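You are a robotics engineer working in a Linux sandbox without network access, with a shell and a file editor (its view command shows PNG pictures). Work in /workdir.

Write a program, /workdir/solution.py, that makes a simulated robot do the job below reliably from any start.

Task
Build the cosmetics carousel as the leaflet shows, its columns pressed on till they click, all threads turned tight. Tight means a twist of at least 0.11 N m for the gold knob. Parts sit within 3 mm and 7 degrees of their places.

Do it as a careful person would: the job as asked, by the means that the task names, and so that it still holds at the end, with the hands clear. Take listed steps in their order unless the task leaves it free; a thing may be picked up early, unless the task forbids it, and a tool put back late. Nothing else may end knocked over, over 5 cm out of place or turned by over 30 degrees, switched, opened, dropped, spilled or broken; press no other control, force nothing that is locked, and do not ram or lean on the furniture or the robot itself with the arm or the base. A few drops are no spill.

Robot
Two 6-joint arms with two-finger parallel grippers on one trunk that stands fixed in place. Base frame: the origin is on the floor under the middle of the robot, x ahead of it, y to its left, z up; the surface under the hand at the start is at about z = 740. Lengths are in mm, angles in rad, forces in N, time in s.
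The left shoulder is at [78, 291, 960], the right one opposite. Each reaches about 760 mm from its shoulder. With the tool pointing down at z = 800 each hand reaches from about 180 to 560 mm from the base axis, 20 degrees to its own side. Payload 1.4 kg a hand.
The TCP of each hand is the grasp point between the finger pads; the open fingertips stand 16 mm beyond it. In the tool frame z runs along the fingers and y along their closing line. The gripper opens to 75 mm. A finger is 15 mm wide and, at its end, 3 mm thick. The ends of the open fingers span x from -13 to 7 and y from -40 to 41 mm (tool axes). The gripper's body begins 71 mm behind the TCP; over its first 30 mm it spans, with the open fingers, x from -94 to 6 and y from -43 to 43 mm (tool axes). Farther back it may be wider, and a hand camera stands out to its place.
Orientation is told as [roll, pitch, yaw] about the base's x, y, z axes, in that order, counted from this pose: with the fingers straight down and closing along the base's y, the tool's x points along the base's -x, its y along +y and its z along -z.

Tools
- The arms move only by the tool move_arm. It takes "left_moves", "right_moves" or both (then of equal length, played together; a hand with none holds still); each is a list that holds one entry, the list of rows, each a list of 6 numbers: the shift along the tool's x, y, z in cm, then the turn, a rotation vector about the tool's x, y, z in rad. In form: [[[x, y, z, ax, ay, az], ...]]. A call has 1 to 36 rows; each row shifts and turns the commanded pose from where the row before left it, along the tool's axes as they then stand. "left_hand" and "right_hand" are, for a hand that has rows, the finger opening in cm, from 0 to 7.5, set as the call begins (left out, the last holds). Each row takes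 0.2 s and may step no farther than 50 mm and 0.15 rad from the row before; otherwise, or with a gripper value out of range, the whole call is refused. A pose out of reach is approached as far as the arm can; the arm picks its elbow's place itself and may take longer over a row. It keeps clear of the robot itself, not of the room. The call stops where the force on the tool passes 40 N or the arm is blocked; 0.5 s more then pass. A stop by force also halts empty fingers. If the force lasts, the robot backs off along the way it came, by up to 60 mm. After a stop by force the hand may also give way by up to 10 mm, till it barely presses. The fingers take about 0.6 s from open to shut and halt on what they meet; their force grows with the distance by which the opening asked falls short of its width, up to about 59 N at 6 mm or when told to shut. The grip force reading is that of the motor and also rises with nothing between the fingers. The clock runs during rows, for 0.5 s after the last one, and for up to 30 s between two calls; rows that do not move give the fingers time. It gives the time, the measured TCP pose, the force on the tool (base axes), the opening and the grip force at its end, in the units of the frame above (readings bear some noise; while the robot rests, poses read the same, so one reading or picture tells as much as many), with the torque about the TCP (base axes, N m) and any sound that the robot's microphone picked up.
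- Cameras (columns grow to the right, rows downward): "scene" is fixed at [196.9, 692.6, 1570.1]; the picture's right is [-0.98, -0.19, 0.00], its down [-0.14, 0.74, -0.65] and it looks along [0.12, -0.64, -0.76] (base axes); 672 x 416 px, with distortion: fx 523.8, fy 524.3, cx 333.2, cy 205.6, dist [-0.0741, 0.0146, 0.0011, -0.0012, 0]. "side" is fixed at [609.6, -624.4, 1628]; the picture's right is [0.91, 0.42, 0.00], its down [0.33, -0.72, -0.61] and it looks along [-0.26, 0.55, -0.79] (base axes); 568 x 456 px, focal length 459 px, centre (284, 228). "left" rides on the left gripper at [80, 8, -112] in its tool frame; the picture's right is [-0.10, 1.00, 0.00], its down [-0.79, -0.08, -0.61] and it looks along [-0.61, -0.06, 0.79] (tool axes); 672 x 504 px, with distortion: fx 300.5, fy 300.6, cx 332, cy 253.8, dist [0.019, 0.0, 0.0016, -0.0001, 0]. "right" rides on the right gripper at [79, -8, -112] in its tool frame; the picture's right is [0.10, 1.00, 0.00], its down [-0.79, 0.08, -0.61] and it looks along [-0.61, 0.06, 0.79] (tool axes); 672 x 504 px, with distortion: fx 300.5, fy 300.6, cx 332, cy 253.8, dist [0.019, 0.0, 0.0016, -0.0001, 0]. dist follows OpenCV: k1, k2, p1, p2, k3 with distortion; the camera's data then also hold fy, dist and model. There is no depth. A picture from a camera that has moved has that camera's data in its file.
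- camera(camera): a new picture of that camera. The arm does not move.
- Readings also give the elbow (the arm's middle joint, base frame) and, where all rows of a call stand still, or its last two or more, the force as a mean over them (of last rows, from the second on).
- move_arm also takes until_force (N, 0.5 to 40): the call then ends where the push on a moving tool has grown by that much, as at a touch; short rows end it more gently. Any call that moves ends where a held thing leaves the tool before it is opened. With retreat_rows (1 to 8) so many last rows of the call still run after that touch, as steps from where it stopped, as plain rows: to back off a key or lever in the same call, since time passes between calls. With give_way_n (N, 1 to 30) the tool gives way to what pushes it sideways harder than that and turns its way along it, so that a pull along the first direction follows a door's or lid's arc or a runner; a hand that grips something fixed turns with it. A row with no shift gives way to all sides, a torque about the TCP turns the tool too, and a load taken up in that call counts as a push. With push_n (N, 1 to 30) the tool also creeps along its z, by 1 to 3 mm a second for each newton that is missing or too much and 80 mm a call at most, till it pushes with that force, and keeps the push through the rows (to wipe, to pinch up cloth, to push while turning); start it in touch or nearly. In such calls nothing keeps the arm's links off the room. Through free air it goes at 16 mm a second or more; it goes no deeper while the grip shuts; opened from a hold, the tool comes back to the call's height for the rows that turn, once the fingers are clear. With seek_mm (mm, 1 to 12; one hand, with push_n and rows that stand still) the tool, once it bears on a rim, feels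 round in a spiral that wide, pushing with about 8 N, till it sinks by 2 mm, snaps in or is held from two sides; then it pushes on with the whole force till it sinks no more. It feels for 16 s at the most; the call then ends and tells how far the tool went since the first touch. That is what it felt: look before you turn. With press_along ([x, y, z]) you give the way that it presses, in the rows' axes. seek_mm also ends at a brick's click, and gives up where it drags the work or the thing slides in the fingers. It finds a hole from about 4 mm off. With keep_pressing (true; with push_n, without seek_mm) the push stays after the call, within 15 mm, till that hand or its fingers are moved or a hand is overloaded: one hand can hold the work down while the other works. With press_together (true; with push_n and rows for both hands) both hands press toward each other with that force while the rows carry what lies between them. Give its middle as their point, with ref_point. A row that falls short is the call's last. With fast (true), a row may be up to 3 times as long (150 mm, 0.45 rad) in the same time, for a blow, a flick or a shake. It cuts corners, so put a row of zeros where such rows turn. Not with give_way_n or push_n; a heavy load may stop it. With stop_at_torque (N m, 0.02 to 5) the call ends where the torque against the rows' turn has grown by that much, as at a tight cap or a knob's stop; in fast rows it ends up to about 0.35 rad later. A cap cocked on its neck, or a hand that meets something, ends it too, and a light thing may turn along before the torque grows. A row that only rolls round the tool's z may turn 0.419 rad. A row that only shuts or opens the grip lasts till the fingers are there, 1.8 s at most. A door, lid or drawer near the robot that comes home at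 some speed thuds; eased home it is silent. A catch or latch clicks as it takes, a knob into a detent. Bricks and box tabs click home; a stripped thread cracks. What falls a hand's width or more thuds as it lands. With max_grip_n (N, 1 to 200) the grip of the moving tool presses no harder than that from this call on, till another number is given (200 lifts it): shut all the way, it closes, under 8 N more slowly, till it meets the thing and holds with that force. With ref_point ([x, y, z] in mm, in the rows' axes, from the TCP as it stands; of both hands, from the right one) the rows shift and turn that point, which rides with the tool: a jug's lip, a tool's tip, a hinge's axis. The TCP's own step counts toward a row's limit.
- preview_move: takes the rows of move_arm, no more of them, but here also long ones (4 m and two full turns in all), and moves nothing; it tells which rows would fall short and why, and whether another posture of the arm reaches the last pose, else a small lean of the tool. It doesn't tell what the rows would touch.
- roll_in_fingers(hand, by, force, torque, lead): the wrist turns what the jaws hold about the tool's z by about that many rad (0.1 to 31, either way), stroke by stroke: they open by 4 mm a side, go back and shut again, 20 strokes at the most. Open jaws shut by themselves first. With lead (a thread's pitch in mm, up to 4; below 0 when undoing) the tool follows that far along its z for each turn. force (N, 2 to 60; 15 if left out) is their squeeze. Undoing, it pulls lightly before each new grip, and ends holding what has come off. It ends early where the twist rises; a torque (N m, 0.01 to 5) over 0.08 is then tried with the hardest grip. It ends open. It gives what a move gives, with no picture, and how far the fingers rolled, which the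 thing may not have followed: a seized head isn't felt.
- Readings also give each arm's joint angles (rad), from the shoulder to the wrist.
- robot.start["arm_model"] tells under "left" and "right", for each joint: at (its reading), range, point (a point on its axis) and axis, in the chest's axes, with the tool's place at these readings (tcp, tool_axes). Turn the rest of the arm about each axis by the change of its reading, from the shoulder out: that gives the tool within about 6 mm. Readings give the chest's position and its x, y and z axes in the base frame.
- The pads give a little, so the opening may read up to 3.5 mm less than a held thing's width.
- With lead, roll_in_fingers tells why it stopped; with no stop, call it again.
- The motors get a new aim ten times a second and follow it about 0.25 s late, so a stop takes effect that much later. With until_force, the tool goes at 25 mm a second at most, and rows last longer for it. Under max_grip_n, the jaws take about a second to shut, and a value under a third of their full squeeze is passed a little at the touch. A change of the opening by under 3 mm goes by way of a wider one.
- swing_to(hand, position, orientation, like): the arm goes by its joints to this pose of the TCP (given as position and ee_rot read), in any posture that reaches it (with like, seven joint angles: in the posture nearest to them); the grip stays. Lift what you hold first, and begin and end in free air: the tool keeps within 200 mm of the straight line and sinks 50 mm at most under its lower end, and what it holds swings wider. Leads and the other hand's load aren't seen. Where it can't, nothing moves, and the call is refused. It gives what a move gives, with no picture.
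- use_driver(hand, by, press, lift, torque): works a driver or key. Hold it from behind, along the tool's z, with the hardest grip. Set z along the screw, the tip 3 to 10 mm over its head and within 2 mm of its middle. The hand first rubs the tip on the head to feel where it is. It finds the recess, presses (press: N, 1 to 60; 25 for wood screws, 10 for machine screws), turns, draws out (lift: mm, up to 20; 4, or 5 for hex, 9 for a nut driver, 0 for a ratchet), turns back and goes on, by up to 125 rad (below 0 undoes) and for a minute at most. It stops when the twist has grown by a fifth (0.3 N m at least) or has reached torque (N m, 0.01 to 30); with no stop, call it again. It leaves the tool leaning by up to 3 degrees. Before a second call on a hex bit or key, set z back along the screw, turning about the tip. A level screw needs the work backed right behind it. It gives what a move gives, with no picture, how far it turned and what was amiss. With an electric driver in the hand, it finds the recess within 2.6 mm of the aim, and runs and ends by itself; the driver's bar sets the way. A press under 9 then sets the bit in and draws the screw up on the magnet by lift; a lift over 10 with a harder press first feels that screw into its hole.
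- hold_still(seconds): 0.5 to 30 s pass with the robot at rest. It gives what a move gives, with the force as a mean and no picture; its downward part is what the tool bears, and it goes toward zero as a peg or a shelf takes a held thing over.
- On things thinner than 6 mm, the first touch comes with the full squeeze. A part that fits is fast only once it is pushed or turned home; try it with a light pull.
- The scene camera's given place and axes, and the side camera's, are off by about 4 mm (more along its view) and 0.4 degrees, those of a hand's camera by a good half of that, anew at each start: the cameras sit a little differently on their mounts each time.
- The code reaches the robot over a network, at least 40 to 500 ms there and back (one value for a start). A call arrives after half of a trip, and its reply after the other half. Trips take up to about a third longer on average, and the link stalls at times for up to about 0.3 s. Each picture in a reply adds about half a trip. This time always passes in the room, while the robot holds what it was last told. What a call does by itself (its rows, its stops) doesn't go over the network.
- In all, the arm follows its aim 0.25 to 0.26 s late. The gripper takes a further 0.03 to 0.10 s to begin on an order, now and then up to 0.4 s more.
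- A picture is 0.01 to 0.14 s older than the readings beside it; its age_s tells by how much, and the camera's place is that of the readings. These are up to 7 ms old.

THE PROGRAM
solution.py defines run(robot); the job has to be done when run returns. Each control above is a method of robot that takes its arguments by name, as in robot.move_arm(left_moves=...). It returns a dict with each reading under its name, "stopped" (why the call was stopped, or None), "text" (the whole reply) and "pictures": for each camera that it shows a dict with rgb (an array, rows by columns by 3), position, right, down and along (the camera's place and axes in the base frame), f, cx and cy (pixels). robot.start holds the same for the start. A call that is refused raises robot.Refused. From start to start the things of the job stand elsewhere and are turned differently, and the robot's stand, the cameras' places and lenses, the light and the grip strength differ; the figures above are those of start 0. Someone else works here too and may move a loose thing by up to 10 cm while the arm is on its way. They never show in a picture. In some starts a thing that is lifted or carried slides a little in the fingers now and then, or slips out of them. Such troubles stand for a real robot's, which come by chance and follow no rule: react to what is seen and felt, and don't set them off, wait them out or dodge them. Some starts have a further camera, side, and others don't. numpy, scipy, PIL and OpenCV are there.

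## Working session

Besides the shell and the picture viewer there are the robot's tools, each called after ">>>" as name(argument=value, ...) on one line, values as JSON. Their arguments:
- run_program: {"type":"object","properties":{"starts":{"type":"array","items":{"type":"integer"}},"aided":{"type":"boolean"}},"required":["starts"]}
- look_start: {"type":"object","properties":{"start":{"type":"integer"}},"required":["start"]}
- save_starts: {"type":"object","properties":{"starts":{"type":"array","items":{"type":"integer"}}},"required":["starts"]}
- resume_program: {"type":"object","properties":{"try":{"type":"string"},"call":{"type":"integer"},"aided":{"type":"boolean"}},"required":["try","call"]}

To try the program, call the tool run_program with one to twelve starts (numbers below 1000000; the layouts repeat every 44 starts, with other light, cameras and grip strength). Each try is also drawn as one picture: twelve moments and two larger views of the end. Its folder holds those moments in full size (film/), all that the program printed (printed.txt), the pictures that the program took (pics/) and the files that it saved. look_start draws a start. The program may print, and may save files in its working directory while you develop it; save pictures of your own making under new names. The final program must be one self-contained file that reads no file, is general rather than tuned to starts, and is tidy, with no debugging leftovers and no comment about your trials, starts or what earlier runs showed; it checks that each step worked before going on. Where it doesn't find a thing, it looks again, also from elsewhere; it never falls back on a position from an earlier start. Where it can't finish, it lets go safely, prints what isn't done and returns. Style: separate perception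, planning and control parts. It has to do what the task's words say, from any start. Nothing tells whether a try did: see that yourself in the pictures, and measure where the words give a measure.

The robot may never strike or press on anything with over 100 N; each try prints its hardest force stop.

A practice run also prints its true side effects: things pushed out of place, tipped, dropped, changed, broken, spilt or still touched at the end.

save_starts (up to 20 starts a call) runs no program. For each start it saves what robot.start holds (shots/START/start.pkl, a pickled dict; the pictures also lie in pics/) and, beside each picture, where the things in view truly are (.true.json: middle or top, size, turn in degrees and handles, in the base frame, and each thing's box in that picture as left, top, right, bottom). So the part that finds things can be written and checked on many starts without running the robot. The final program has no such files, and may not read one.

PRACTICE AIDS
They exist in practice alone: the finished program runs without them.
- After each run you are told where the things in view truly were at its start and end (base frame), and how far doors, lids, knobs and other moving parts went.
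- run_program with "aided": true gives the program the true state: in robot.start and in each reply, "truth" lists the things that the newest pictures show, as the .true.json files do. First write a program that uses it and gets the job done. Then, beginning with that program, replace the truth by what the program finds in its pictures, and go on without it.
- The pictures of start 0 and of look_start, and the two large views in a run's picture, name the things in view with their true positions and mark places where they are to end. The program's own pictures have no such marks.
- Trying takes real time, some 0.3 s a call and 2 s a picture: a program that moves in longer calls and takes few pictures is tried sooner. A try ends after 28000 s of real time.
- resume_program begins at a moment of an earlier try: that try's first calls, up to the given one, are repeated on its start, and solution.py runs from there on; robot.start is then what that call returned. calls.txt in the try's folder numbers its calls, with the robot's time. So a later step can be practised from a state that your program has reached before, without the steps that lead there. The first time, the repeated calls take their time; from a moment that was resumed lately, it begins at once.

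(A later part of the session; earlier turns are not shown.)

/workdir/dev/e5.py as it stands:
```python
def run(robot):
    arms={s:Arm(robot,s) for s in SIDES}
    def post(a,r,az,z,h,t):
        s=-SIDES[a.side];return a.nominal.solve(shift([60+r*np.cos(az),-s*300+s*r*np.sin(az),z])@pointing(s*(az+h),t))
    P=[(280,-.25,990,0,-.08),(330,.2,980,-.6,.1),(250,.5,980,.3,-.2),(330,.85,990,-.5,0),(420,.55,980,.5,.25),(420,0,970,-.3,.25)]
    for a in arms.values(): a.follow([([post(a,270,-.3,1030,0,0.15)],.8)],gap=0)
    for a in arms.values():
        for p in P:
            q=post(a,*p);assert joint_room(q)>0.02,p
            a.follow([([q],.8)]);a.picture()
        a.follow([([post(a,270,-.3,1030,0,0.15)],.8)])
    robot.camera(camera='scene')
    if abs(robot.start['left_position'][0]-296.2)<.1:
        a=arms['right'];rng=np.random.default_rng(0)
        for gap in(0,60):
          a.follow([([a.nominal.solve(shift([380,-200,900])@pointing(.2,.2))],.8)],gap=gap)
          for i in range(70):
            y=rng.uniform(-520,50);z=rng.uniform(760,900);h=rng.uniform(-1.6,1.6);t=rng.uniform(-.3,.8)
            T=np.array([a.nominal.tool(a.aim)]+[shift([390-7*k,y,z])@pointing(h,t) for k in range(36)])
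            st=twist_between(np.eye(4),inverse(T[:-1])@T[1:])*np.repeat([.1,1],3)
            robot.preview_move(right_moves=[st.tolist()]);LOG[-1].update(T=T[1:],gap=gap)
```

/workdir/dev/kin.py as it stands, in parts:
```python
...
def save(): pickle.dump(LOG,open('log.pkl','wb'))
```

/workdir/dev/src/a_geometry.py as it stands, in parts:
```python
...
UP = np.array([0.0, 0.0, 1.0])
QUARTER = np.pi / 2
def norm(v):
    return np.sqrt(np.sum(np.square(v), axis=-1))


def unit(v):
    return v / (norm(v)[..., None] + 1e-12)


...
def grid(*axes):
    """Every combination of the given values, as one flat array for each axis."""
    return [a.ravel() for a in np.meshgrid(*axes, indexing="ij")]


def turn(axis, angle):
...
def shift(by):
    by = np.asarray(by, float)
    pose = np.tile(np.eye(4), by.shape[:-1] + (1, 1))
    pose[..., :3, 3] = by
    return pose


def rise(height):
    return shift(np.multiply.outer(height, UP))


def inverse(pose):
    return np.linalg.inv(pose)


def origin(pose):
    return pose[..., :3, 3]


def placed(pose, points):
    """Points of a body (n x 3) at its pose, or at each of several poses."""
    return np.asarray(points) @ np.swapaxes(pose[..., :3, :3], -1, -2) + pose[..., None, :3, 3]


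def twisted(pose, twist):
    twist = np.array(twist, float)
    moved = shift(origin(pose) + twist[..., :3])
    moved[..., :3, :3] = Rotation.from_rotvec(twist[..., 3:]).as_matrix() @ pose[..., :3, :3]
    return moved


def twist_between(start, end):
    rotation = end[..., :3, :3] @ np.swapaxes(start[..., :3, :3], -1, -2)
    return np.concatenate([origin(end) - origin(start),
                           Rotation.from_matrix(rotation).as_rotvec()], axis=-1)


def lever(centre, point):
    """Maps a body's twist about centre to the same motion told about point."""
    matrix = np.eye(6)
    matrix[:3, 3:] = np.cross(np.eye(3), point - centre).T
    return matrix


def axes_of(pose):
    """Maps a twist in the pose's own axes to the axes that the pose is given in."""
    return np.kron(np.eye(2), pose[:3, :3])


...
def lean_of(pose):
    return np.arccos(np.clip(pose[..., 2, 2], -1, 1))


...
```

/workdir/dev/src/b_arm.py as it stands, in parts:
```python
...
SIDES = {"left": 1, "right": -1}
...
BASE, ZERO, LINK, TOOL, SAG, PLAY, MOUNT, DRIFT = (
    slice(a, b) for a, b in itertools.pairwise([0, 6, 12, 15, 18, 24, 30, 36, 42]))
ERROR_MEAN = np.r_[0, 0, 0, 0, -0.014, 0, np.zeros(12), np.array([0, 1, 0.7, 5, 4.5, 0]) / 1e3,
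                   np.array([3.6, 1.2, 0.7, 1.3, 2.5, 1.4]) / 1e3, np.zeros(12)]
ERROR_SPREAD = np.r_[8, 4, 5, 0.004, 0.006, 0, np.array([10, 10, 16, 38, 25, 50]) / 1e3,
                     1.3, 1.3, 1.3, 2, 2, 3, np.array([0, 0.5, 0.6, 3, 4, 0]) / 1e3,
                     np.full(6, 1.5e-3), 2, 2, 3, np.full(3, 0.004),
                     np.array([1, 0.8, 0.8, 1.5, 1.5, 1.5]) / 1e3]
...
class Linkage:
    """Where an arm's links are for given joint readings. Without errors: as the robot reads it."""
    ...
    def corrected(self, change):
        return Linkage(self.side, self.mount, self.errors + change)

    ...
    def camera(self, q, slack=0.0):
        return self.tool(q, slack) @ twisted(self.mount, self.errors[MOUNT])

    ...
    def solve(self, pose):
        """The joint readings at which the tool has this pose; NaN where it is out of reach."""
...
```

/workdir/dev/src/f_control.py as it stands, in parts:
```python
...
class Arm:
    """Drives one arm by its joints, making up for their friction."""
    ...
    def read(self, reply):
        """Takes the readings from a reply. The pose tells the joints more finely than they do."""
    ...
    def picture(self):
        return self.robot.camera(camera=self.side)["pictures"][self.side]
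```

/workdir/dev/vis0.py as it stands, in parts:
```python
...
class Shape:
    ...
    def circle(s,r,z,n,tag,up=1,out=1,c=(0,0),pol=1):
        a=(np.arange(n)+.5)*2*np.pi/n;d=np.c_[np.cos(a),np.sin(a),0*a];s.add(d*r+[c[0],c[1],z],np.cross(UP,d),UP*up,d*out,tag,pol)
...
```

View /workdir/dev/m.png

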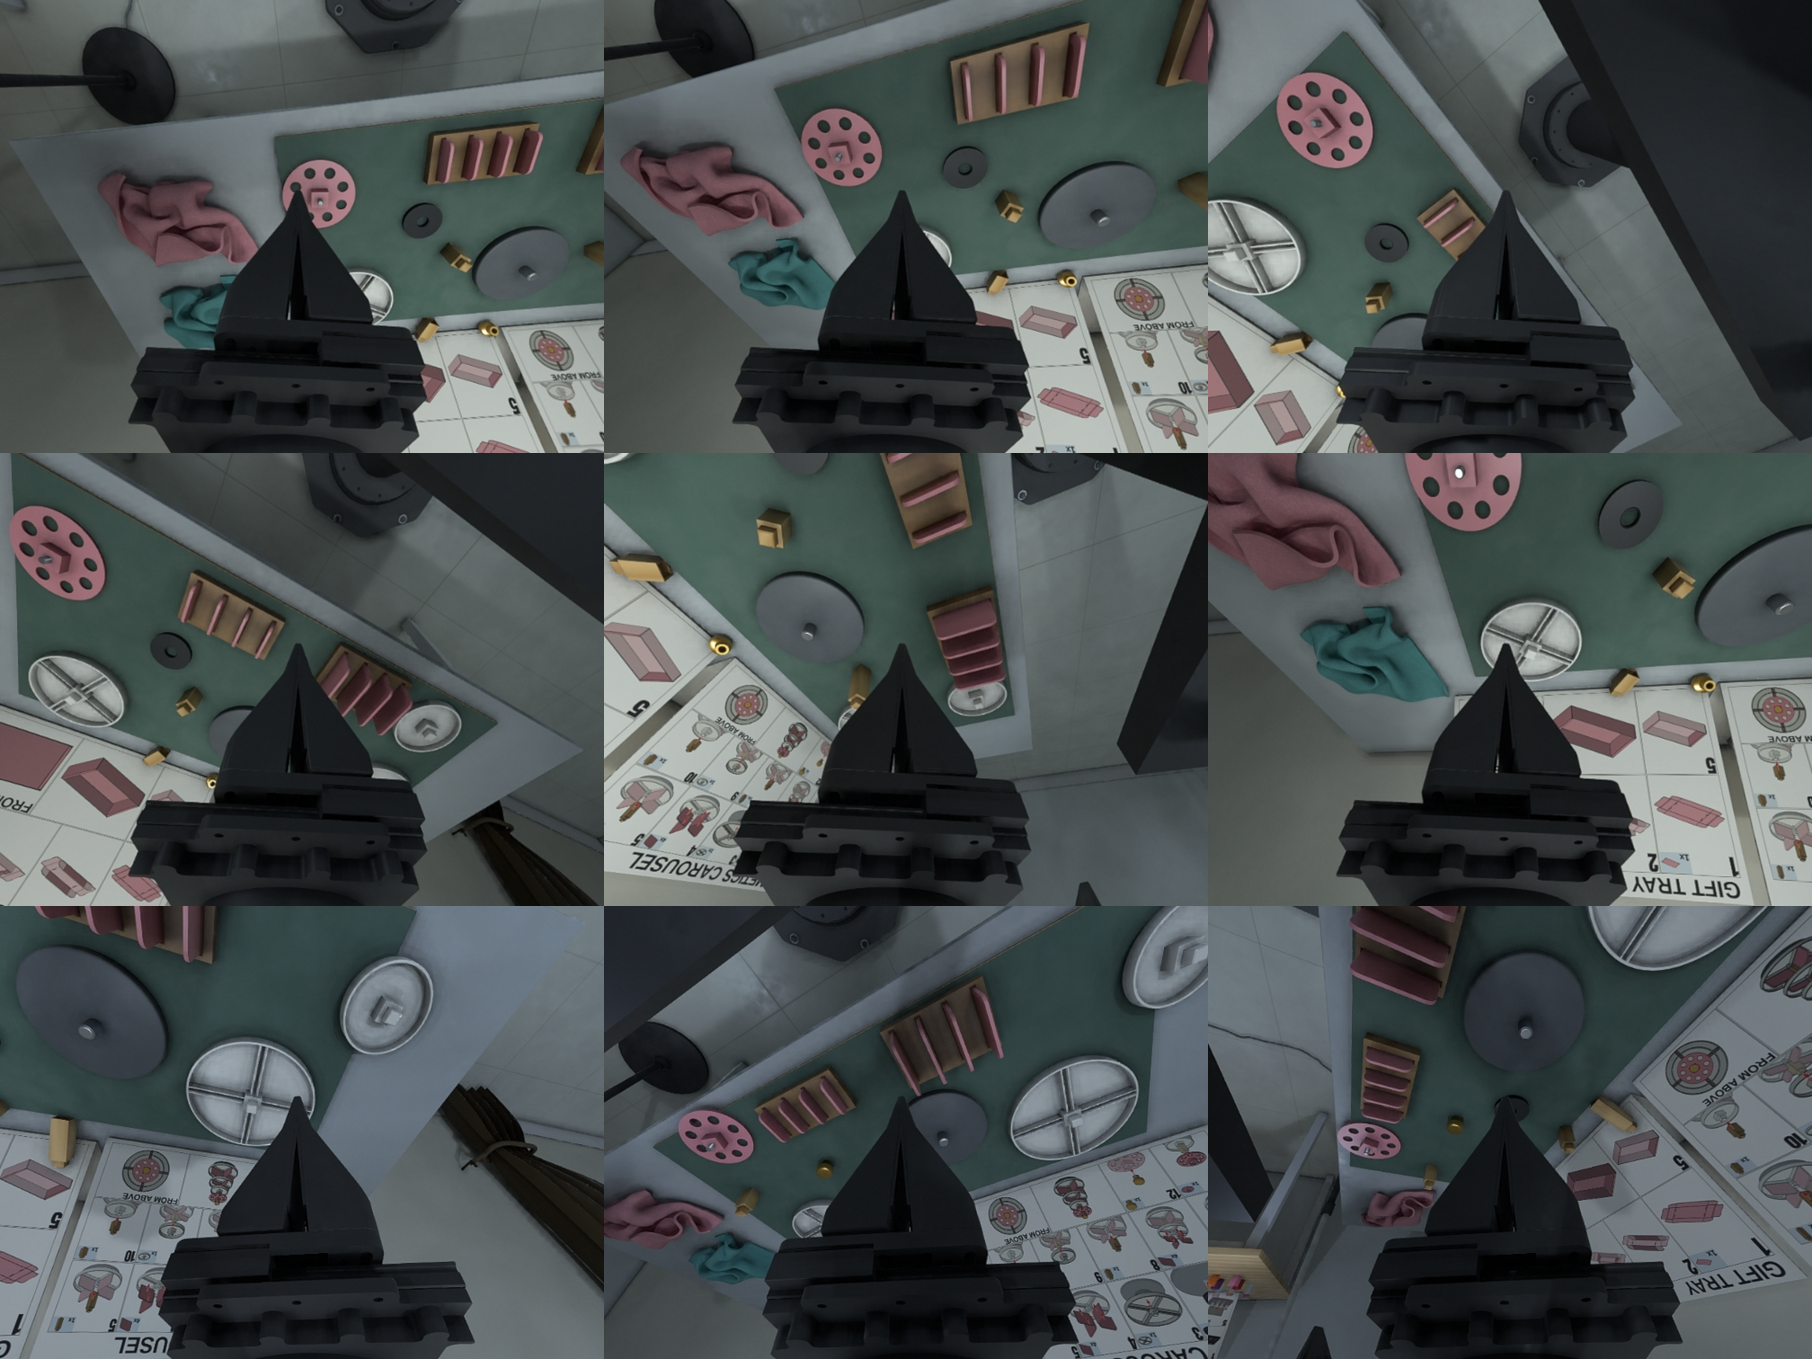

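```bash
cd /workdir; rm dev/m.png; python3 - <<'E'
import glob,cv2,numpy as np
from PIL import Image
C=[]
for f in sorted(glob.glob('/workdir/runs/009*/pics/*t.png'))+sorted(glob.glob('/workdir/runs/011*/pics/*t.png')):
    a=np.array(Image.open(f).convert('RGB'));l=np.log(a+4.);m=((l[...,2]-l[...,1]<-.95)&(l[...,0]>l[...,1])&(a[...,0]>25)).astype(np.uint8)
    n,_,st,c=cv2.connectedComponentsWithStats(cv2.morphologyEx(m,cv2.MORPH_CLOSE,np.ones((9,9))))
    if n>1:
        k=1+st[1:,4].argmax();x,y=c[k].astype(int);r=int(max(st[k,2:4])*.8)+4
        if r<x<672-r and r<y<504-r and st[k,4]>.4*st[k,2]*st[k,3] and .6<st[k,2]/st[k,3]<1.6:C.append((st[k,4]*(1+(y>200)*3),cv2.resize((255*(a[y-r:y+r,x-r:x+r]/255)**.7).astype(np.uint8),(180,180),interpolation=cv2.INTER_CUBIC)))
C.sort(key=lambda c:-c[0]);I=[c[1] for c in C[:21]]
Image.fromarray(np.vstack([np.hstack(I[i:i+7]) for i in(0,7,14)])).save('/workdir/dev/m.png')
E
```

```text
(no output)
```

View /workdir/dev/m.png

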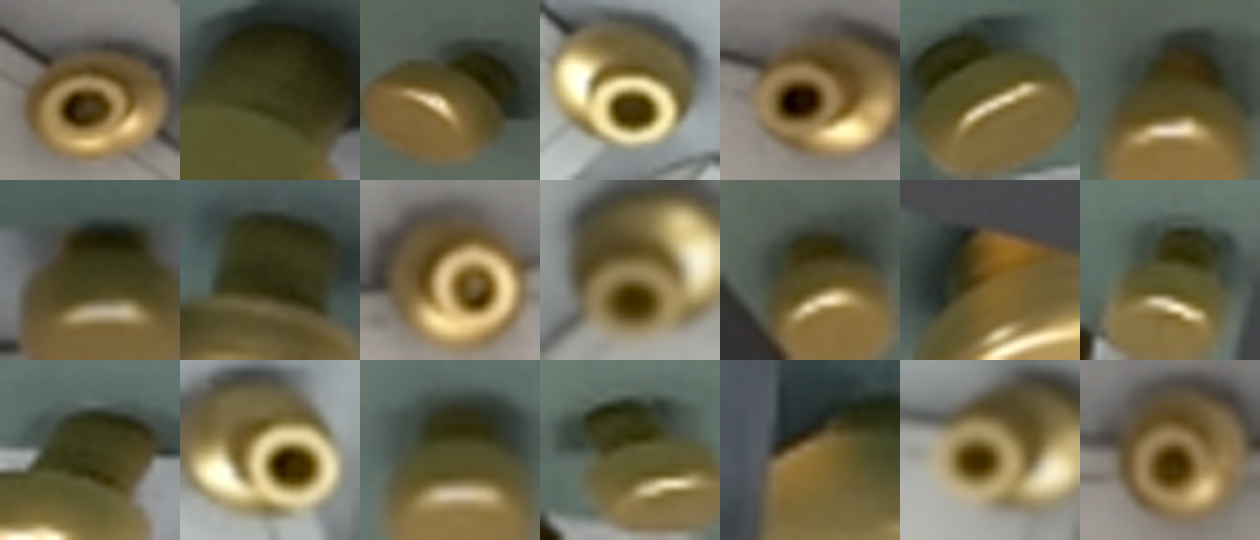

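```bash
cd /workdir/dev; cat > src/c_parts.py <<'E'
# ======================================================================================
# The parts' model
# ======================================================================================

TABLE_TOP = 740.0
MAT_TOP = TABLE_TOP + 8
RACK_SLOTS = (-51, -17, 17, 51)
RACK_FLOOR = 4.0
G = dict(rack_x=6, rack_y=68, rack_h=12, kn_r=7, kn_h=11, kh_r=14, kh_0=15, kh_1=21, kh_t=25, kh_tr=10, kh_br=10,
         foot_t=12, foot_c=1.5, foot_r=72, pin_r=7, pin_c=1.5, ring_r=29, ring_c=0.8, ring_i=8, ring_ic=1,
         rim_o=0.2, rim_w=2.6, rim_h=14.6, rib_i=2.45, rib_o=5.4, rib_h=14.1, hub=12.05, hub_h=19, peg=7, peg_c=1.6,
         col=11, col_p=14, bp_r=52.1, bp_t=4.5, bp_hr=7.7, bp_hc=36, div_t=2, div_l=0, div_h=0, div_c=8, stud=3,
         f0=2.0, f1=6.5, f2=20.0, f3=-9.0, f4=-50.0, f5=11.5)


class Shape:
    """A rigid body as samples of its edges, for seeing it, and as solids, for keeping clear of it.

    An edge sample holds its point, its direction, the normals of the two faces that meet there,
    its weight, and whether the first face is always the brighter side.
    """

    def __init__(self, colour=None):
        self.colour = colour
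        self.edges = np.zeros((0, 14))
        self.boxes, self.tubes = [], []

    def line(self, start, end, face, other_face, count, weight=1.0, bright=False, copies=1):
        """Adds a straight edge, and copies of it spread evenly round the z axis."""
        start, end = np.array(start, float), np.array(end, float)
        points = start + np.outer((np.arange(count) + 1) / (count + 1), end - start)
        vectors = unit(np.array([end - start, face, other_face], float))
        for pose in turn(Z, np.arange(copies) * 2 * np.pi / copies):
            rest = np.r_[placed(pose, vectors).ravel(), weight / count, bright]
            self.edges = np.r_[self.edges, np.c_[placed(pose, points), np.tile(rest, (count, 1))]]
        return self

    def turned(self, profile, sides, weight=1.0, bright=False):
        """Adds the edges of a square or round body. Its profile of (radius, height) points runs
        with the material on the left."""
        points = np.insert(np.array(profile, float), 1, 0, axis=1)
        faces = unit(np.cross([0, 1, 0], np.diff(points, axis=0)))
        to_corner = np.outer(points[:, 0] * np.tan(np.pi / sides), [0, 1, 0])
        count, share = (5, 1.0) if sides == 4 else (1, 6 / sides)
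        for i in range(1, len(faces)):
            if np.cross(faces[i], faces[i - 1])[1] > 0:
                upper, lower = sorted(faces[i - 1:i + 1], key=lambda face: -face[2])
                self.line(points[i] - to_corner[i], points[i] + to_corner[i], upper, lower, count,
                          weight * share * (1 if upper[2] > 0.1 else 0.5),
                          bright and upper[2] > 0.9, sides)
        corners = points + to_corner
        for i, face in enumerate(faces):
            height = points[i + 1, 2] - points[i, 2]
            if height > 7:
                beside = placed(turn(Z, 2 * np.pi / sides), [face])[0]
                self.line(corners[i], corners[i + 1], face, beside, int(2 + height / 7),
                          weight * min(1.5, height / 20), copies=sides)
        return self

    def box(self, half_x, half_y, low, high, at=(0, 0)):
        self.boxes.append(np.array([[*at, (low + high) / 2], [half_x, half_y, (high - low) / 2]]))
        return self

    def tube(self, inner, outer, low, high):
        self.tubes.append((inner, outer, low, high))
        return self

    def join(self, other, at):
        """Adds the edges and boxes of another shape at a place."""
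        self.edges = np.r_[self.edges, other.edges + np.r_[at, np.zeros(11)]]
        self.boxes += [box + [at, np.zeros(3)] for box in other.boxes]
        return self

    def hulls(self, inset=0.0):
        """The corner points of each solid."""
        signs = np.transpose(grid([-1, 1], [-1, 1], [-1, 1]))
        hulls = [centre + signs * np.maximum(half - inset, 0) for centre, half in self.boxes]
        for _, outer, low, high in self.tubes:
            angle, z = grid(np.arange(12) * np.pi / 6, [low + inset, high - inset])
            hulls.append(np.c_[(outer - inset) * np.cos(angle), (outer - inset) * np.sin(angle), z])
        return hulls

    def done(self):
        self.corners = np.vstack(self.hulls())
        self.centre = (self.corners.min(axis=0) + self.corners.max(axis=0)) / 2
        self.size = norm(self.corners - self.centre).max()
        self.inside = np.vstack([hull.mean(axis=0) + scale * (hull - hull.mean(axis=0))
                                 for hull in self.hulls(1.5) for scale in (1, 0.6)])
        return self

    def distance(self, points):
        """How far points lie from the body; negative inside it."""
        beyond = [np.abs(points - centre) - half for centre, half in self.boxes]
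        radius, z = norm(points[..., :2]), points[..., 2]
        for inner, outer, low, high in self.tubes:
            beyond.append(np.stack([np.maximum(radius - outer, (inner or -outer) - radius),
                                    np.maximum(z - high, low - z)], axis=-1))
        return np.min([norm(np.maximum(b, 0)) + np.minimum(b.max(axis=-1), 0) for b in beyond], axis=0)

    def hides(self, eye, points, skin=0.4):
        """Which of the points the body hides from the eye."""
        ray = eye - points
        ray[np.abs(ray) < 1e-9] = 1e-9
        hidden = np.zeros(len(points), bool)
        for centre, half in self.boxes:
            a, b = (centre - half + skin - points) / ray, (centre + half - skin - points) / ray
            hidden |= (np.maximum(np.minimum(a, b).max(axis=1), 0)
                       < np.minimum(np.maximum(a, b).min(axis=1), 1))
        nearest = -np.sum(points[:, :2] * ray[:, :2], axis=1) / np.sum(ray[:, :2] ** 2, axis=1)
        for inner, outer, low, high in self.tubes:
            a, b = (low + skin - points[:, 2]) / ray[:, 2], (high - skin - points[:, 2]) / ray[:, 2]
            enter, leave = np.maximum(np.minimum(a, b), 0), np.minimum(np.maximum(a, b), 1)
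            first, last, least = (norm(points[:, :2] + t[:, None] * ray[:, :2])
                                  for t in (enter, leave, np.clip(nearest, enter, leave)))
            hidden |= (enter < leave) & (least < outer - skin) & (np.maximum(first, last) > inner + skin)
        return hidden


def foot_shape():
    r, t, c, p, e = G["foot_r"], G["foot_t"], G["foot_c"], G["pin_r"], G["pin_c"]
    shape = Shape("grey").turned([(0, 0), (r, 0), (r, t - c), (r - c, t), (0, t)], 64)
    shape.turned([(p, t), (p, 36 - e), (p - e, 36), (0, 36)], 20, weight=0.5)
    return shape.tube(0, r - c, 0, t).tube(0, p - 1, t, 35).done()


def ring_shape():
    r, c, i, e = G["ring_r"], G["ring_c"], G["ring_i"], G["ring_ic"]
    shape = Shape("black").turned([(i, 0), (r, 0), (r, 8 - c), (r - c, 8), (i, 8)], 48)
    shape.turned([(r, 8), (i + e, 8), (i, 8 - e), (i, 0)], 20, weight=0.4)
    return shape.tube(i + 0.5, r - 0.5, 0, 8).done()


def add_peg(shape, low):
    w, c = G["peg"], G["peg_c"]
    shape.turned([(w, low), (w, low + 14 - c), (w - c, low + 14), (0, low + 14)], 4,
                 weight=0.3 if shape.colour == "white" else 0.7)
    return shape.box(6.6, 6.6, low, low + 13.4)


def tray_shape(radius, grooves):
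    outer, inner, h = radius + G["rim_o"], radius - G["rim_w"], G["rim_h"]
    shape = Shape("white").turned([(0, 0), (outer, 0), (outer, h), (inner, h), (inner, 3)], 64, bright=True)
    shape.tube(0, radius, 0, 3).tube(inner, radius, 0, h)
    shape.turned([(G["hub"], 14), (G["hub"], G["hub_h"]), (0, G["hub_h"])], 4, bright=True).box(12, 12, 3, 19)
    if grooves:
        shape.box(inner - 1, 5.4, 3, 14).box(5.4, inner - 1, 3, 14)
        for side in (1, -1):
            for y, facing, weight in ((G["rib_o"], side, 0.7), (G["rib_i"], -side, 0.3)):
                shape.line([14, side * y, G["rib_h"]], [radius - 5, side * y, G["rib_h"]], UP, [0, facing, 0],
                           6, weight, bright=True, copies=4)
    return add_peg(shape, 19).done()


def plate_shape():
    r, t = G["bp_r"], G["bp_t"]
    shape = Shape("pink").turned([(0, 0), (r, 0), (r, t), (0, t)], 56).tube(0, 52, 0, 4.4)
    shape.turned([(12, t), (12, 19), (0, 19)], 4, weight=0.5).box(12, 12, 4, 19)
    shape.turned([(G["stud"], 19), (G["stud"], 30.3), (G["stud"] - 0.7, 31), (0, 31)], 16, weight=0.4).tube(0, 2.6, 19, 30.6)
    hole = Shape().turned([(9, t), (G["bp_hr"], t), (G["bp_hr"], 0)], 10, weight=0.3)
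    for pose in turn(Z, (np.arange(8) + 0.5) * np.pi / 4):
        shape.join(hole, G["bp_hc"] * pose[:3, 0])
    return shape.done()


def column_shape(height):
    w = G["col"]
    height += 14 - G["col_p"]
    shape = Shape("bamboo").turned([(0, 0), (w, 0), (w, height), (0, height)], 4)
    shape.turned([(7.5, 5), (7.5, 0), (w, 0)], 4, weight=0.6)
    return add_peg(shape.box(11, 11, 0, height), round(height)).done()


def knob_shape():
    n, h, r = G["kn_r"], G["kn_h"], G["kh_r"]
    low, high = np.linspace(-QUARTER, 0, 4), np.linspace(0, QUARTER, 4)
    head = [(G["kh_br"] + (r - G["kh_br"]) * np.cos(a), G["kh_0"] + (G["kh_0"] - h) * np.sin(a)) for a in low]
    head += [(G["kh_tr"] + (r - G["kh_tr"]) * np.cos(a), G["kh_1"] + (G["kh_t"] - G["kh_1"]) * np.sin(a)) for a in high]
    shape = Shape("gold").turned([(n, h), *head, (0, G["kh_t"])], 40)
    shape.turned([(3.5, 5), (3.5, 0), (n, 0), (n, h)], 24, weight=0.8)
    return shape.tube(0, n, 0, h).tube(0, r - 1.5, h + 1.5, G["kh_t"] - 1.5).done()


def divider_shape(half_length, height):
    shape = Shape("pink")
    t, c = G["div_t"], G["div_c"]
    half_length, height = half_length + G["div_l"], height + G["div_h"]
    shape.box(half_length, 2, 0, height - 6).box(half_length - 6, 2, height - 8, height)
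    shape.line([c - half_length, t, height], [half_length - c, t, height], UP, [0, 1, 0], 8, 1.5, copies=2)
    shape.line([-half_length, t, 0], [half_length, t, 0], -UP, [0, 1, 0], 8, copies=2)
    shape.line([half_length, -t, 0], [half_length, t, 0], -UP, [1, 0, 0], 2, 0.7, copies=2)
    for side in (1, -1):
        shape.line([half_length, side * t, 0], [half_length, side * t, height - c], [1, 0, 0], [0, side, 0],
                   6, copies=2)
        for pose in shift([half_length - c, side * t, height - c]) @ turn(Y, [0.3, 0.8, 1.3]):
            shape.line(*placed(pose, [[-1, 0, c], [1, 0, c]]), pose[:3, 2], [0, side, 0], 1, 0.2, copies=2)
    return shape.done()


def rack_shape(divider, slots=RACK_SLOTS):
    """A rack with dividers standing in the given slots."""
    x, y, h = divider.corners[:, 0].max() + G["rack_x"], G["rack_y"], G["rack_h"]
    shape = Shape("pink").box(x, y, 0, h)
    for z, face, weight in ((h, UP, 1.5), (0, -UP, 0.5)):
        shape.line([x, -y, z], [x, y, z], face, [1, 0, 0], 12, weight, copies=2)
        shape.line([-x, y, z], [x, y, z], face, [0, 1, 0], 8, weight, copies=2)
    for slot in slots:
        shape.join(divider, np.array([0, slot, RACK_FLOOR]))
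    shape.done()
    shape.inside = shape.inside[shape.inside[:, 2] > h + 4]
    return shape


def fingers_shape(gap):
    """The outline of the two fingers as the hand's camera sees it, in the tool's axes."""
    shape = Shape("black").box(0.1, 0.1, 0, 0.1)
    for side in (1, -1):
        tip, knee, root, heel, back, end = (np.array(p) * [1, side, 1] + [0, side * gap / 2, 0] for p in (
            [4, G["f0"], 10], [4.4, G["f1"], -16], [4.8, G["f2"], -55], [G["f3"], 0, 11], [G["f4"], 0, -46], [4, 1, G["f5"]]))
        shape.line(tip, knee, [1, 0, 0], [0, side, 0.6], 10, 2).line(knee, root, [1, 0, 0], [0, side, 0.6], 12, 2)
        shape.line(end - [0, 0.5, 0], end + [0, 0.5, 0], [1, 0, 0], UP, 1)
        if gap > 30:
            shape.line(heel, back, [0, -side, 0], [-0.8, 0, 0.6], 12, 2)
    return shape.done()


def resting(yaws, tips=(0,), rolls=(0,)):
    """Turns in which a part may be found."""
    yaw, tip, roll = grid(np.radians(yaws), np.radians(tips), np.radians(rolls))
    return turn(Z, yaw) @ turn(Y, tip) @ turn(Z, roll)


@dataclass(eq=False)
class Kind:
    """What is known of a kind of part beforehand."""
    name: str
    shape: Shape
    rests: np.ndarray  # turns in which it may be found
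    blob: tuple  # from above: a height at which it fills a disc, that disc's radius, a radius beyond it


AROUND = range(0, 360, 15)
COLUMN_RESTS = np.r_[resting(range(0, 90, 22), (0, 180)), resting(AROUND, (60, 80, 90, 100, 120))]
DIVIDER_RESTS = np.r_[resting(range(0, 180, 15)), resting(AROUND, (45, 70, 90), (90,))]
TRAY_RESTS = resting(range(0, 90, 18))

FOOT = Kind("foot", foot_shape(), resting([0]), (12, 66, 80))
RING = Kind("glide ring", ring_shape(), resting([0]), (6, 26, 36))
LARGE_TRAY = Kind("large tray", tray_shape(90, True), TRAY_RESTS, (10, 85, 98))
MEDIUM_TRAY = Kind("medium tray", tray_shape(70, True), TRAY_RESTS, (10, 65, 78))
SMALL_TRAY = Kind("small tray", tray_shape(52, False), TRAY_RESTS, (10, 48, 60))
PLATE = Kind("brush plate", plate_shape(), resting(range(0, 90, 15)), (4, 49, 58))
LONG_COLUMN = Kind("long column", column_shape(65), COLUMN_RESTS, (9, 9, 45))
SHORT_COLUMN = Kind("short column", column_shape(35), COLUMN_RESTS, (9, 9, 35))
KNOB = Kind("gold knob", knob_shape(), np.r_[resting([0], (0, 180)), resting(AROUND[::2], (65, 110, 150))], (12, 8, 28))
TALL_DIVIDER = Kind("tall divider", divider_shape(36.5, 58), DIVIDER_RESTS, (4, 24, 55))
LOW_DIVIDER = Kind("low divider", divider_shape(26.5, 34), DIVIDER_RESTS, (4, 14, 40))
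TALL_RACK = Kind("rack of tall dividers", rack_shape(TALL_DIVIDER.shape), resting(range(0, 180, 10)), (30, 45, 95))
LOW_RACK = Kind("rack of low dividers", rack_shape(LOW_DIVIDER.shape), resting(range(0, 180, 10)), (22, 45, 85))

PLATFORM = Shape().box(165, 435, 775, 860, at=(-2, 0)).done()
for mount_y in (300, -300):
    PLATFORM.box(48, 48, 860, 1000, at=(60, mount_y))


E
cat > src/d_perception.py <<'E'
# ======================================================================================
# Perception
# ======================================================================================

# Colours as log(red / green) and log(blue / green) with their spreads, and the range of the
# brightness as a log ratio to the mat's.
COLOURS = {
    "green": (-0.36, -0.16, 0.14, 0.12, -1.5, 1.0),
    "pink": (0.52, 0.12, 0.24, 0.15, -1.2, 2.0),
    "bamboo": (0.26, -0.62, 0.17, 0.25, -0.9, 2.0),
    "gold": (0.18, -0.95, 0.28, 0.45, -1.5, 2.5),
    "white": (0.0, -0.03, 0.11, 0.11, 0.15, 2.5),
    "grey": (-0.02, 0.09, 0.12, 0.12, -0.7, 0.45),
    "black": (-0.04, 0.0, 0.15, 0.16, -3.0, -0.4),
}
FINGER_HULLS = ([(4, 0, 12), (4, 2, 11), (-10, 0, 12), (-10, 2, 11), (5, 0, -16), (5, 6.5, -16), (-31, 0, -16)],
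                [(5, 0, -16), (5, 6.5, -16), (-31, 0, -16), (6, 21, -55), (6, 0, -66), (6, 23, -66), (-65, 0, -66)])
HAND_ROW = 362  # the gripper's body fills the hand camera's picture from this row down
CELL = 3.0
FLOOR = np.stack(np.meshgrid(np.arange(120, 840, CELL), np.arange(-690, 570, CELL), 0.0, indexing="ij"), -1)[:, :, 0]


def camera_pose(picture):
    pose = shift(picture["position"])
    axes = np.transpose([picture["right"], picture["down"], picture["along"]])
    pose[:3, :3] = Rotation.from_matrix(axes).as_matrix()
    return pose


def sample(image, pixels, interpolation=cv2.INTER_LINEAR):
    """The image's values at an array of pixels; zero outside it."""
    flat = pixels.reshape(-1, pixels.shape[-2], 2).astype(np.float32)
    return cv2.remap(image, flat, None, interpolation).reshape(pixels.shape[:-1] + image.shape[2:])


class View:
    """A hand camera's picture, and the posture in which it was taken."""

    def __init__(self, picture, arm, linkage):
        self.side, self.q, self.slack = arm.side, arm.q, arm.slack
        self.focal = np.array([picture["f"], picture.get("fy", picture["f"])])
        self.centre = np.array([picture["cx"], picture["cy"]])
        self.distortion = picture.get("dist", np.zeros(5))
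        self.rgb = cv2.GaussianBlur(picture["rgb"].astype(np.float32), (0, 0), 0.7)
        self.locate(linkage)
        self.open = np.ones(self.rgb.shape[:2], np.float32)
        self.open[HAND_ROW:] = 0
        tool = linkage.tool(self.q, self.slack)
        for side, hull in itertools.product((1, -1), FINGER_HULLS):
            self.cover(self.open, placed(tool, (np.array(hull) + [0, arm.gap / 2, 0]) * [1, side, 1]))
        self.open = cv2.erode(self.open, np.ones((9, 9)), borderValue=0)
        self.likeness = {}
        self.balance_colours()

    def locate(self, linkage):
        self.pose = linkage.camera(self.q, self.slack)
        self.eye = origin(self.pose)

    def balance_colours(self):
        """Takes the grey gripper as the measure of the colour cast, the mat as that of the light."""
        grey = self.rgb[HAND_ROW + 30:HAND_ROW + 110, 230:440].mean(axis=(0, 1))
        red, green, blue = cv2.split(cv2.log(cv2.GaussianBlur(self.rgb, (0, 0), 0.7) * (grey.mean() / grey) + 3))
        self.redness, self.blueness = red - green, blue - green
        self.brightness = (red + green + blue) / 3
        mat = (self.redness < -0.2) & (self.blueness < -0.04)
        self.brightness -= np.median(self.brightness[mat]) if mat.sum() > 2000 else np.log(60)

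    def colour(self, name):
        """How much each pixel looks like a colour, from 0 to 1."""
        if name not in self.likeness:
            red, blue, red_spread, blue_spread, dark, light = COLOURS[name]
            miss = ((self.redness - red) / red_spread) ** 2 + ((self.blueness - blue) / blue_spread) ** 2
            miss += ((self.brightness - np.clip(self.brightness, dark, light)) / 0.15) ** 2
            self.likeness[name] = 1 / (1 + (miss / 1.6) ** 3)
        return self.likeness[name]

    def project(self, points):
        local = (points - self.eye) @ self.pose[:3, :3]
        depth = np.maximum(local[..., 2], 1.0)
        x, y = np.clip(local[..., 0] / depth, -4, 4), np.clip(local[..., 1] / depth, -4, 4)
        k1, k2, p1, p2 = self.distortion[:4]
        r = x * x + y * y
        swell = 1 + k1 * r + k2 * r * r
        return np.stack([x * swell + 2 * p1 * x * y + p2 * (r + 2 * x * x),
                         y * swell + 2 * p2 * x * y + p1 * (r + 2 * y * y)], axis=-1) * self.focal + self.centre

    def cover(self, mask, points):
        cv2.fillConvexPoly(mask, cv2.convexHull(np.round(self.project(points)).astype(np.int32)), 0)

    def shows(self, points, bodies):
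        """Which points lie in the open part of the picture with none of the bodies before them."""
        shown = sample(self.open, self.project(points)) > 0.99
        middle = points.mean(axis=0)
        ray, spread = self.eye - middle, norm(points - middle).max()
        for shape, pose in bodies:
            away = placed(pose, [shape.centre])[0] - middle
            aside = norm(away - np.clip(away @ ray / (ray @ ray), 0, 1) * ray)
            if shown.any() and aside < shape.size + spread:
                local = placed(inverse(pose), np.r_[[self.eye], points[shown]])
                shown[shown] = ~shape.hides(local[0], local[1:])
        return shown

    def visible_edges(self, shape, pose, bodies):
        """The edge samples that this view shows, and their share of all that face it."""
        edges = shape.edges
        eye = placed(inverse(pose), [self.eye])[0]
        toward = unit(eye - edges[:, :3])
        first, second = np.sum(toward * edges[:, 6:9], axis=1), np.sum(toward * edges[:, 9:12], axis=1)
        crease = (np.minimum(first, second) > 0) & (np.sum(edges[:, 6:9] * edges[:, 9:12], axis=1) < 0.5)
        end_on = np.abs(np.sum(toward * edges[:, 3:6], axis=1)) > 0.97
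        sliver = (np.maximum(first, second) < 0.12) & (np.minimum(first, second) < -0.7)
        edges = edges[((first * second < 0) | crease) & ~end_on & ~sliver]
        edges = edges[~shape.hides(eye, edges[:, :3])]
        shown = edges[self.shows(placed(pose, edges[:, :3]), bodies)] if len(edges) else edges
        return shown, shown[:, 12].sum() / (edges[:, 12].sum() + 1e-9)

    def edge_profiles(self, edges, pose, offsets, colour):
        """How strong an edge the picture shows at each offset across each sample, and by how many
        pixels a twist of the body moves the sample across itself."""
        points, rotation = placed(pose, edges[:, :3]), pose[:3, :3]
        pixels = self.project(points)
        slopes = (self.project(points + 0.01 * np.eye(3)[:, None]) - pixels) / 0.01
        along = unit(np.einsum("ni,inp->np", edges[:, 3:6] @ rotation.T, slopes))
        across = along[:, ::-1] * [1, -1]
        gain = np.einsum("np,inp->ni", across, slopes)
        outward = np.where(np.sum(gain * (edges[:, 9:12] @ rotation.T), axis=1) < 0, -1, 1)[:, None]
        across, gain = across * outward, gain * outward
        stations = np.r_[offsets[0] - 0.5, offsets, offsets[-1] + 0.5]
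        line = pixels[:, None] + stations[:, None] * across[:, None]
        values = sum(sample(self.rgb, line + step * along[:, None], cv2.INTER_CUBIC) for step in (-1, 0, 1)) / 3
        red, green, blue = np.moveaxis(values[:, 2:] - values[:, :-2], -1, 0)
        light = (red + green + blue) / 3
        strength = np.sqrt(light ** 2 + 1.5 * (red - green) ** 2 + 0.7 * (blue - green) ** 2)
        strength *= np.where(edges[:, 13:] * light > 0, 0.2, 1)
        strength /= cv2.blur(values.mean(axis=2), (21, 1))[:, 1:-1] + 20
        if colour == "gold":
            yellow = np.log((values[..., 0] + values[..., 1]) / 2 + 12) - np.log(values[..., 2] + 12)
            strength = 0.5 * np.abs(yellow[:, 2:] - yellow[:, :-2]) + 0.1 * strength
        return strength * sample(self.open, line[:, 1:-1]), np.c_[gain, np.cross(points - origin(pose), gain)]


class Fit:
    """Fits a shape's edges to one or more views, from a guess of its pose and that guess's covariance.

    Afterwards, pose is the best pose, support the share of the visible edges that were found there,
    and shown the share of the edges that are visible. The pictures alone say that rows times the
    twist from the guess equals values, with noise of size one.
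    """

    def __init__(self, shape, guess, covariance, views, bodies):
        self.shape, self.guess, self.views, self.bodies = shape, guess, views, bodies
        self.covariance = covariance + np.diag(np.repeat([1e-4, 1e-8], 3))
        self.twist, self.pose, self.support = np.zeros(6), guess, 0.0
        if self.choose_edges():
            self.search()
            if self.choose_edges():
                for reach in (3.0, 2.0, 1.5):
                    self.refine(reach)

    def choose_edges(self):
        seen = [(view, *view.visible_edges(self.shape, self.pose, self.bodies)) for view in self.views]
        self.seen = [(view, edges) for view, edges, _ in seen if len(edges) >= 10]
        self.shown = max(share for _, _, share in seen)
        self.weights = np.concatenate([edges[:, 12] for _, edges in self.seen] or [[]])
        return bool(self.seen)

    def profiles(self, reach):
        offsets = np.arange(-reach, reach + 0.1, 0.5)
        strengths, gains = zip(*(view.edge_profiles(edges, self.pose, offsets, self.shape.colour)
                                 for view, edges in self.seen))
        return offsets, np.vstack(strengths), np.vstack(gains)

    def search(self):
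        """Tries random twists, ever nearer to the best so far, against blurred edge profiles."""
        root = np.linalg.cholesky(self.covariance)
        spread = np.percentile(norm(self.profiles(0.5)[2] @ root), 85)
        if spread < 0.9:
            return
        offsets, strength, gain = self.profiles(min(45, np.ceil(3 * spread + 2)))
        strength = np.tanh(strength / 0.07).astype(np.float32)
        strength[:, [0, -1]] = 0
        random, best, scale = np.random.default_rng(0), np.zeros((1, 6)), 1.1
        while scale * spread > 0.5:
            blurred = cv2.GaussianBlur(strength, (0, 1), max(0.5, 0.5 * scale * spread))
            tries = np.r_[best, best[random.integers(len(best), size=500)] + scale * random.normal(size=(500, 6))]
            columns = np.clip(np.rint(2 * (tries @ (gain @ root).T - offsets[0])), 0, len(offsets) - 1).astype(int)
            score = blurred[np.arange(len(gain)), columns] @ self.weights / self.weights.sum()
            best, scale = tries[np.argsort(0.002 * norm(tries) ** 2 - score)[:12]], 0.6 * scale
        self.twist = root @ best[0]
        self.pose = twisted(self.guess, self.twist)

    def refine(self, reach):
        """Moves the pose to the edges that lie within reach pixels, giving outliers little say."""
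        offsets, strength, gain = self.profiles(reach + 0.5)
        inner = strength[:, 1:-1]
        peaks = inner * (inner >= strength[:, :-2]) * (inner > strength[:, 2:])
        best = np.argmax(peaks * np.exp(-0.85 * (offsets[1:-1] / reach) ** 2), axis=1)
        before, peak, after = (strength[np.arange(len(best)), best + i] for i in range(3))
        found = np.clip((peak - 0.012) / 0.03, 0, 1) * (peaks.max(axis=1) > 0)
        between = np.clip(0.25 * (before - after) / np.minimum(before - 2 * peak + after, -1e-9), -0.5, 0.5)
        target = offsets[best + 1] + between + gain @ self.twist
        noise = np.hypot(0.22, 0.1 * norm(gain[:, :3]))
        prior = np.linalg.inv(self.covariance)
        for _ in range(5):
            miss = target - gain @ self.twist
            say = np.sqrt(self.weights * found / (1 + (3 * miss / reach) ** 2)) / noise
            rows, values = gain * say[:, None], target * say
            self.twist = np.linalg.solve(rows.T @ rows + prior, rows.T @ values)
        basis, self.rows = np.linalg.qr(rows)
        self.values = basis.T @ values
        self.pose = twisted(self.guess, self.twist)
        self.support = np.average(np.sqrt(found) / (1 + (miss / (2.6 * noise)) ** 4), weights=self.weights)


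def colour_share(views, colour, points, masks):
    """How much each point has the colour in the views that show it; 0 if none does."""
    total, count = 0.0, 0.3
    for view, mask in zip(views, masks):
        pixels = view.project(points)
        shown = sample(mask, pixels)
        total, count = total + shown * sample(view.colour(colour), pixels), count + shown
    return total / count


def blobs(kind, views, masks):
    """The places on the table that look most like a blob of the kind's size and colour."""
    height, inner, outer = kind.blob
    share = colour_share(views, kind.shape.colour, FLOOR + (MAT_TOP + height) * UP, masks)
    steps = np.arange(-int(outer / CELL) - 3, int(outer / CELL) + 4) * CELL
    radius = np.hypot(*np.meshgrid(steps, steps))
    disc, ring = radius <= inner, (radius >= outer) & (radius < outer + 3 * CELL)
    score = cv2.filter2D(share, -1, disc / disc.sum() - 0.7 * ring / ring.sum())
    least = max(0.1, 0.45 * score.max())
    for _ in range(4):
        cell = np.unravel_index(score.argmax(), score.shape)
        if score[cell] < least:
            return
        yield FLOOR[cell]
        score[norm(FLOOR - FLOOR[cell]) < max(25, 0.6 * inner)] = 0


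def detect(kind, views, bodies):
    """Searches the views for a part of this kind that is none of the known bodies; gives its Fit."""
    shape = kind.shape
    masks = [view.open.copy() for view in views]
    alike = {"bamboo": ("pink", "gold"), "gold": ("pink", "bamboo")}.get(shape.colour, ()) + (shape.colour,)
    for (view, mask), (other, pose) in itertools.product(zip(views, masks), bodies):
        for hull in other.hulls(-2) if other.colour in alike else ():
            view.cover(mask, placed(pose, hull))
    best, best_score = None, 0.0
    for spot in blobs(kind, views, masks):
        probe = spot + (MAT_TOP + kind.blob[0]) * UP + kind.blob[1] * turn(Z, np.arange(6))[:, :3, 0]
        showing = [view for view in views if view.shows(probe, bodies).mean() > 0.6]
        showing = sorted(showing, key=lambda view: norm(view.eye - probe[0]))[:5]
        if not showing:
            continue
        shown_masks = [masks[views.index(view)] for view in showing]
        steps = np.linspace(-1, 1, 9) * min(24, 0.6 * shape.size)
        places = spot + np.transpose(grid(steps, steps, [TABLE_TOP, MAT_TOP] if shape.size < 50 else [MAT_TOP]))
        rests = kind.rests @ shift(-shape.centre)
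        rests = rise(-placed(rests, shape.corners)[..., 2].min(axis=1)) @ rests
        guesses = shift(places) @ rests[:, None]
        inside = shape.inside[np.random.default_rng(0).permutation(len(shape.inside))[:40]]
        share = colour_share(showing, shape.colour, placed(guesses, inside), shown_masks).mean(axis=-1)
        share -= 0.0005 * norm(places[:, :2] - spot[:2])
        for rest in np.argsort(-share.max(axis=1))[:8]:
            if share[rest].max() < max(0.25, 0.8 * share.max()):
                break
            guess = guesses[rest, share[rest].argmax()]
            tip = min(0.13, 4.5 / shape.size)
            spread = lever(placed(guess, [shape.centre])[0], origin(guess)) * [4, 4, 4, tip, tip, 0.13]
            fit = Fit(shape, guess, spread @ spread.T, showing, bodies)
            fit = Fit(shape, fit.pose, spread @ spread.T / 4, showing, bodies)
            points = placed(fit.pose, shape.inside)
            coloured = colour_share(showing, shape.colour, points, shown_masks).mean()
            free = all(other.distance(placed(inverse(pose), points)).min() > -3 for other, pose in bodies)
            score = fit.support + 0.5 * coloured
            fit.coloured = coloured
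            if free and fit.support > 0.5 and fit.shown > 0.6 and coloured > 0.3 and score > best_score:
                best, best_score = fit, score
        if best and best.support > 0.65:
            break
    return best


@dataclass(eq=False)
class Thing:
    """A part in the room. Its pose is in the base frame, or in the tool's axes while it is held."""
    kind: Kind
    shape: Shape
    state: slice
    pose: np.ndarray = None
    holder: str = None
    seen: bool = False  # whether the newest picture showed it


class Scene:
    """The belief about the arms' errors and all things' poses: one Kalman filter over all of it."""

    def __init__(self, arms, start):
        self.arms, self.things = arms, []
        self.linkages, self.states, self.postures = {}, {}, {}
        count = len(ERROR_MEAN)
        for i, (side, arm) in enumerate(arms.items()):
            mount = inverse(arm.nominal.tool(arm.q)) @ camera_pose(start["pictures"][side])
            self.linkages[side] = Linkage(side, mount, ERROR_MEAN)
            self.states[side], self.postures[side] = slice(i * count, (i + 1) * count), arm.q
        self.covariance = np.diag(np.tile(ERROR_SPREAD, 2) ** 2)

    def add(self, kind):
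        size = len(self.covariance)
        self.covariance = np.pad(self.covariance, (0, 6))
        self.things.append(Thing(kind, kind.shape, slice(size, size + 6)))
        return self.things[-1]

    def tool(self, side):
        """Where the tool truly is. What was learnt of the arm's drift fades as the arm moves."""
        arm, state = self.arms[side], self.states[side]
        moved = np.maximum(np.abs(arm.q - self.postures[side]) - 0.001, 0)
        if moved.any():
            keep = np.exp(-moved / 0.15 - norm(moved) / 0.8)
            drift = np.arange(state.start, state.stop)[DRIFT]
            self.covariance[drift] *= keep[:, None]
            self.covariance[:, drift] *= keep
            self.covariance[drift, drift] += (1 - keep ** 2) * ERROR_SPREAD[DRIFT] ** 2
            change = np.zeros(len(ERROR_MEAN))
            change[DRIFT] = (keep - 1) * self.linkages[side].errors[DRIFT]
            self.linkages[side], self.postures[side] = self.linkages[side].corrected(change), arm.q
        return self.linkages[side].tool(arm.q, arm.slack)

    def pose(self, thing):
        return self.tool(thing.holder) @ thing.pose if thing.holder else thing.pose

    def bodies(self, but=()):
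        known = [thing for thing in self.things if thing.pose is not None and thing not in but]
        return [(thing.shape, self.pose(thing)) for thing in known] + [(PLATFORM, np.eye(4))]

    def put(self, thing, pose, spread, holder=None, on=None):
        """Forgets a thing's past and takes a new pose for it, as uncertain as spread says, and as
        the thing that it sits on."""
        thing.pose, thing.holder = pose, holder
        follow = lever(origin(on.pose), origin(pose)) if on else np.zeros((6, 6))
        source = (on or thing).state
        self.covariance[thing.state] = follow @ self.covariance[source]
        self.covariance[:, thing.state] = self.covariance[:, source] @ follow.T
        self.loosen([thing], np.zeros(3) if holder else origin(pose), spread)

    def loosen(self, things, centre, spread):
        """Allows that the things have moved as one body, by a twist about centre of this spread."""
        motion = np.zeros((len(self.covariance), 6))
        for thing in things:
            motion[thing.state] = lever(centre, origin(thing.pose)) * spread
        self.covariance += motion @ motion.T

    def surprise(self, rows, values):
        return values @ np.linalg.solve(rows @ self.covariance @ rows.T + np.eye(len(rows)), values)

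    def learn(self, rows, values):
        """Takes in that rows times the belief's error equals values, with noise of size one."""
        cross = self.covariance @ rows.T
        gain = cross @ np.linalg.inv(rows @ cross + np.eye(len(rows)))
        change = gain @ values
        self.covariance -= gain @ cross.T
        self.covariance = (self.covariance + self.covariance.T) / 2
        for side, state in self.states.items():
            self.linkages[side] = self.linkages[side].corrected(change[state])
        for thing in self.things:
            if thing.pose is not None:
                thing.pose = twisted(thing.pose, change[thing.state])

    def level(self, thing):
        """Takes in that a thing stands flat on the mat or the table, if the pictures agree."""
        rows = np.zeros((3, len(self.covariance)))
        rows[:, thing.state][:, 2:5] = np.diag([1 / 0.2, 1 / 0.002, 1 / 0.002])
        tip = np.cross(thing.pose[:3, 2], UP)[:2] / 0.002
        options = [np.r_[(top - thing.pose[2, 3]) / 0.2, tip] for top in (MAT_TOP, TABLE_TOP)]
        values = min(options, key=norm) if thing.shape.size < 56 else options[0]
        if lean_of(thing.pose) < 0.2 and self.surprise(rows, values) < 16:
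            self.learn(rows, values)

    def sensitivity(self, view):
        """The twists of the view's camera and of its tool for a change in each of the arm's errors."""
        linkage = self.linkages[view.side]
        variants = [linkage] + [linkage.corrected(step) for step in 1e-5 * np.eye(len(ERROR_MEAN))]
        tools = np.array([variant.tool(view.q, view.slack) for variant in variants])
        cameras = tools @ twisted(linkage.mount, [variant.errors[MOUNT] for variant in variants])
        return [twist_between(poses[0], poses[1:]).T / 1e-5 for poses in (cameras, tools)]

    def apparent(self, view, thing):
        """Maps the belief's error to the twist by which the thing seems off in this view."""
        rows = np.zeros((6, len(self.covariance)))
        at = origin(self.pose(thing))
        rows[:, self.states[view.side]] = -lever(view.eye, at) @ self.camera_slopes
        rows[:, thing.state] = np.eye(6)
        if thing.holder:
            tool = self.tool(view.side)
            rows[:, self.states[view.side]] += lever(origin(tool), at) @ self.tool_slopes
            rows[:, thing.state] = axes_of(tool)
        return rows

    def view(self, side, picture):
        self.tool(side)
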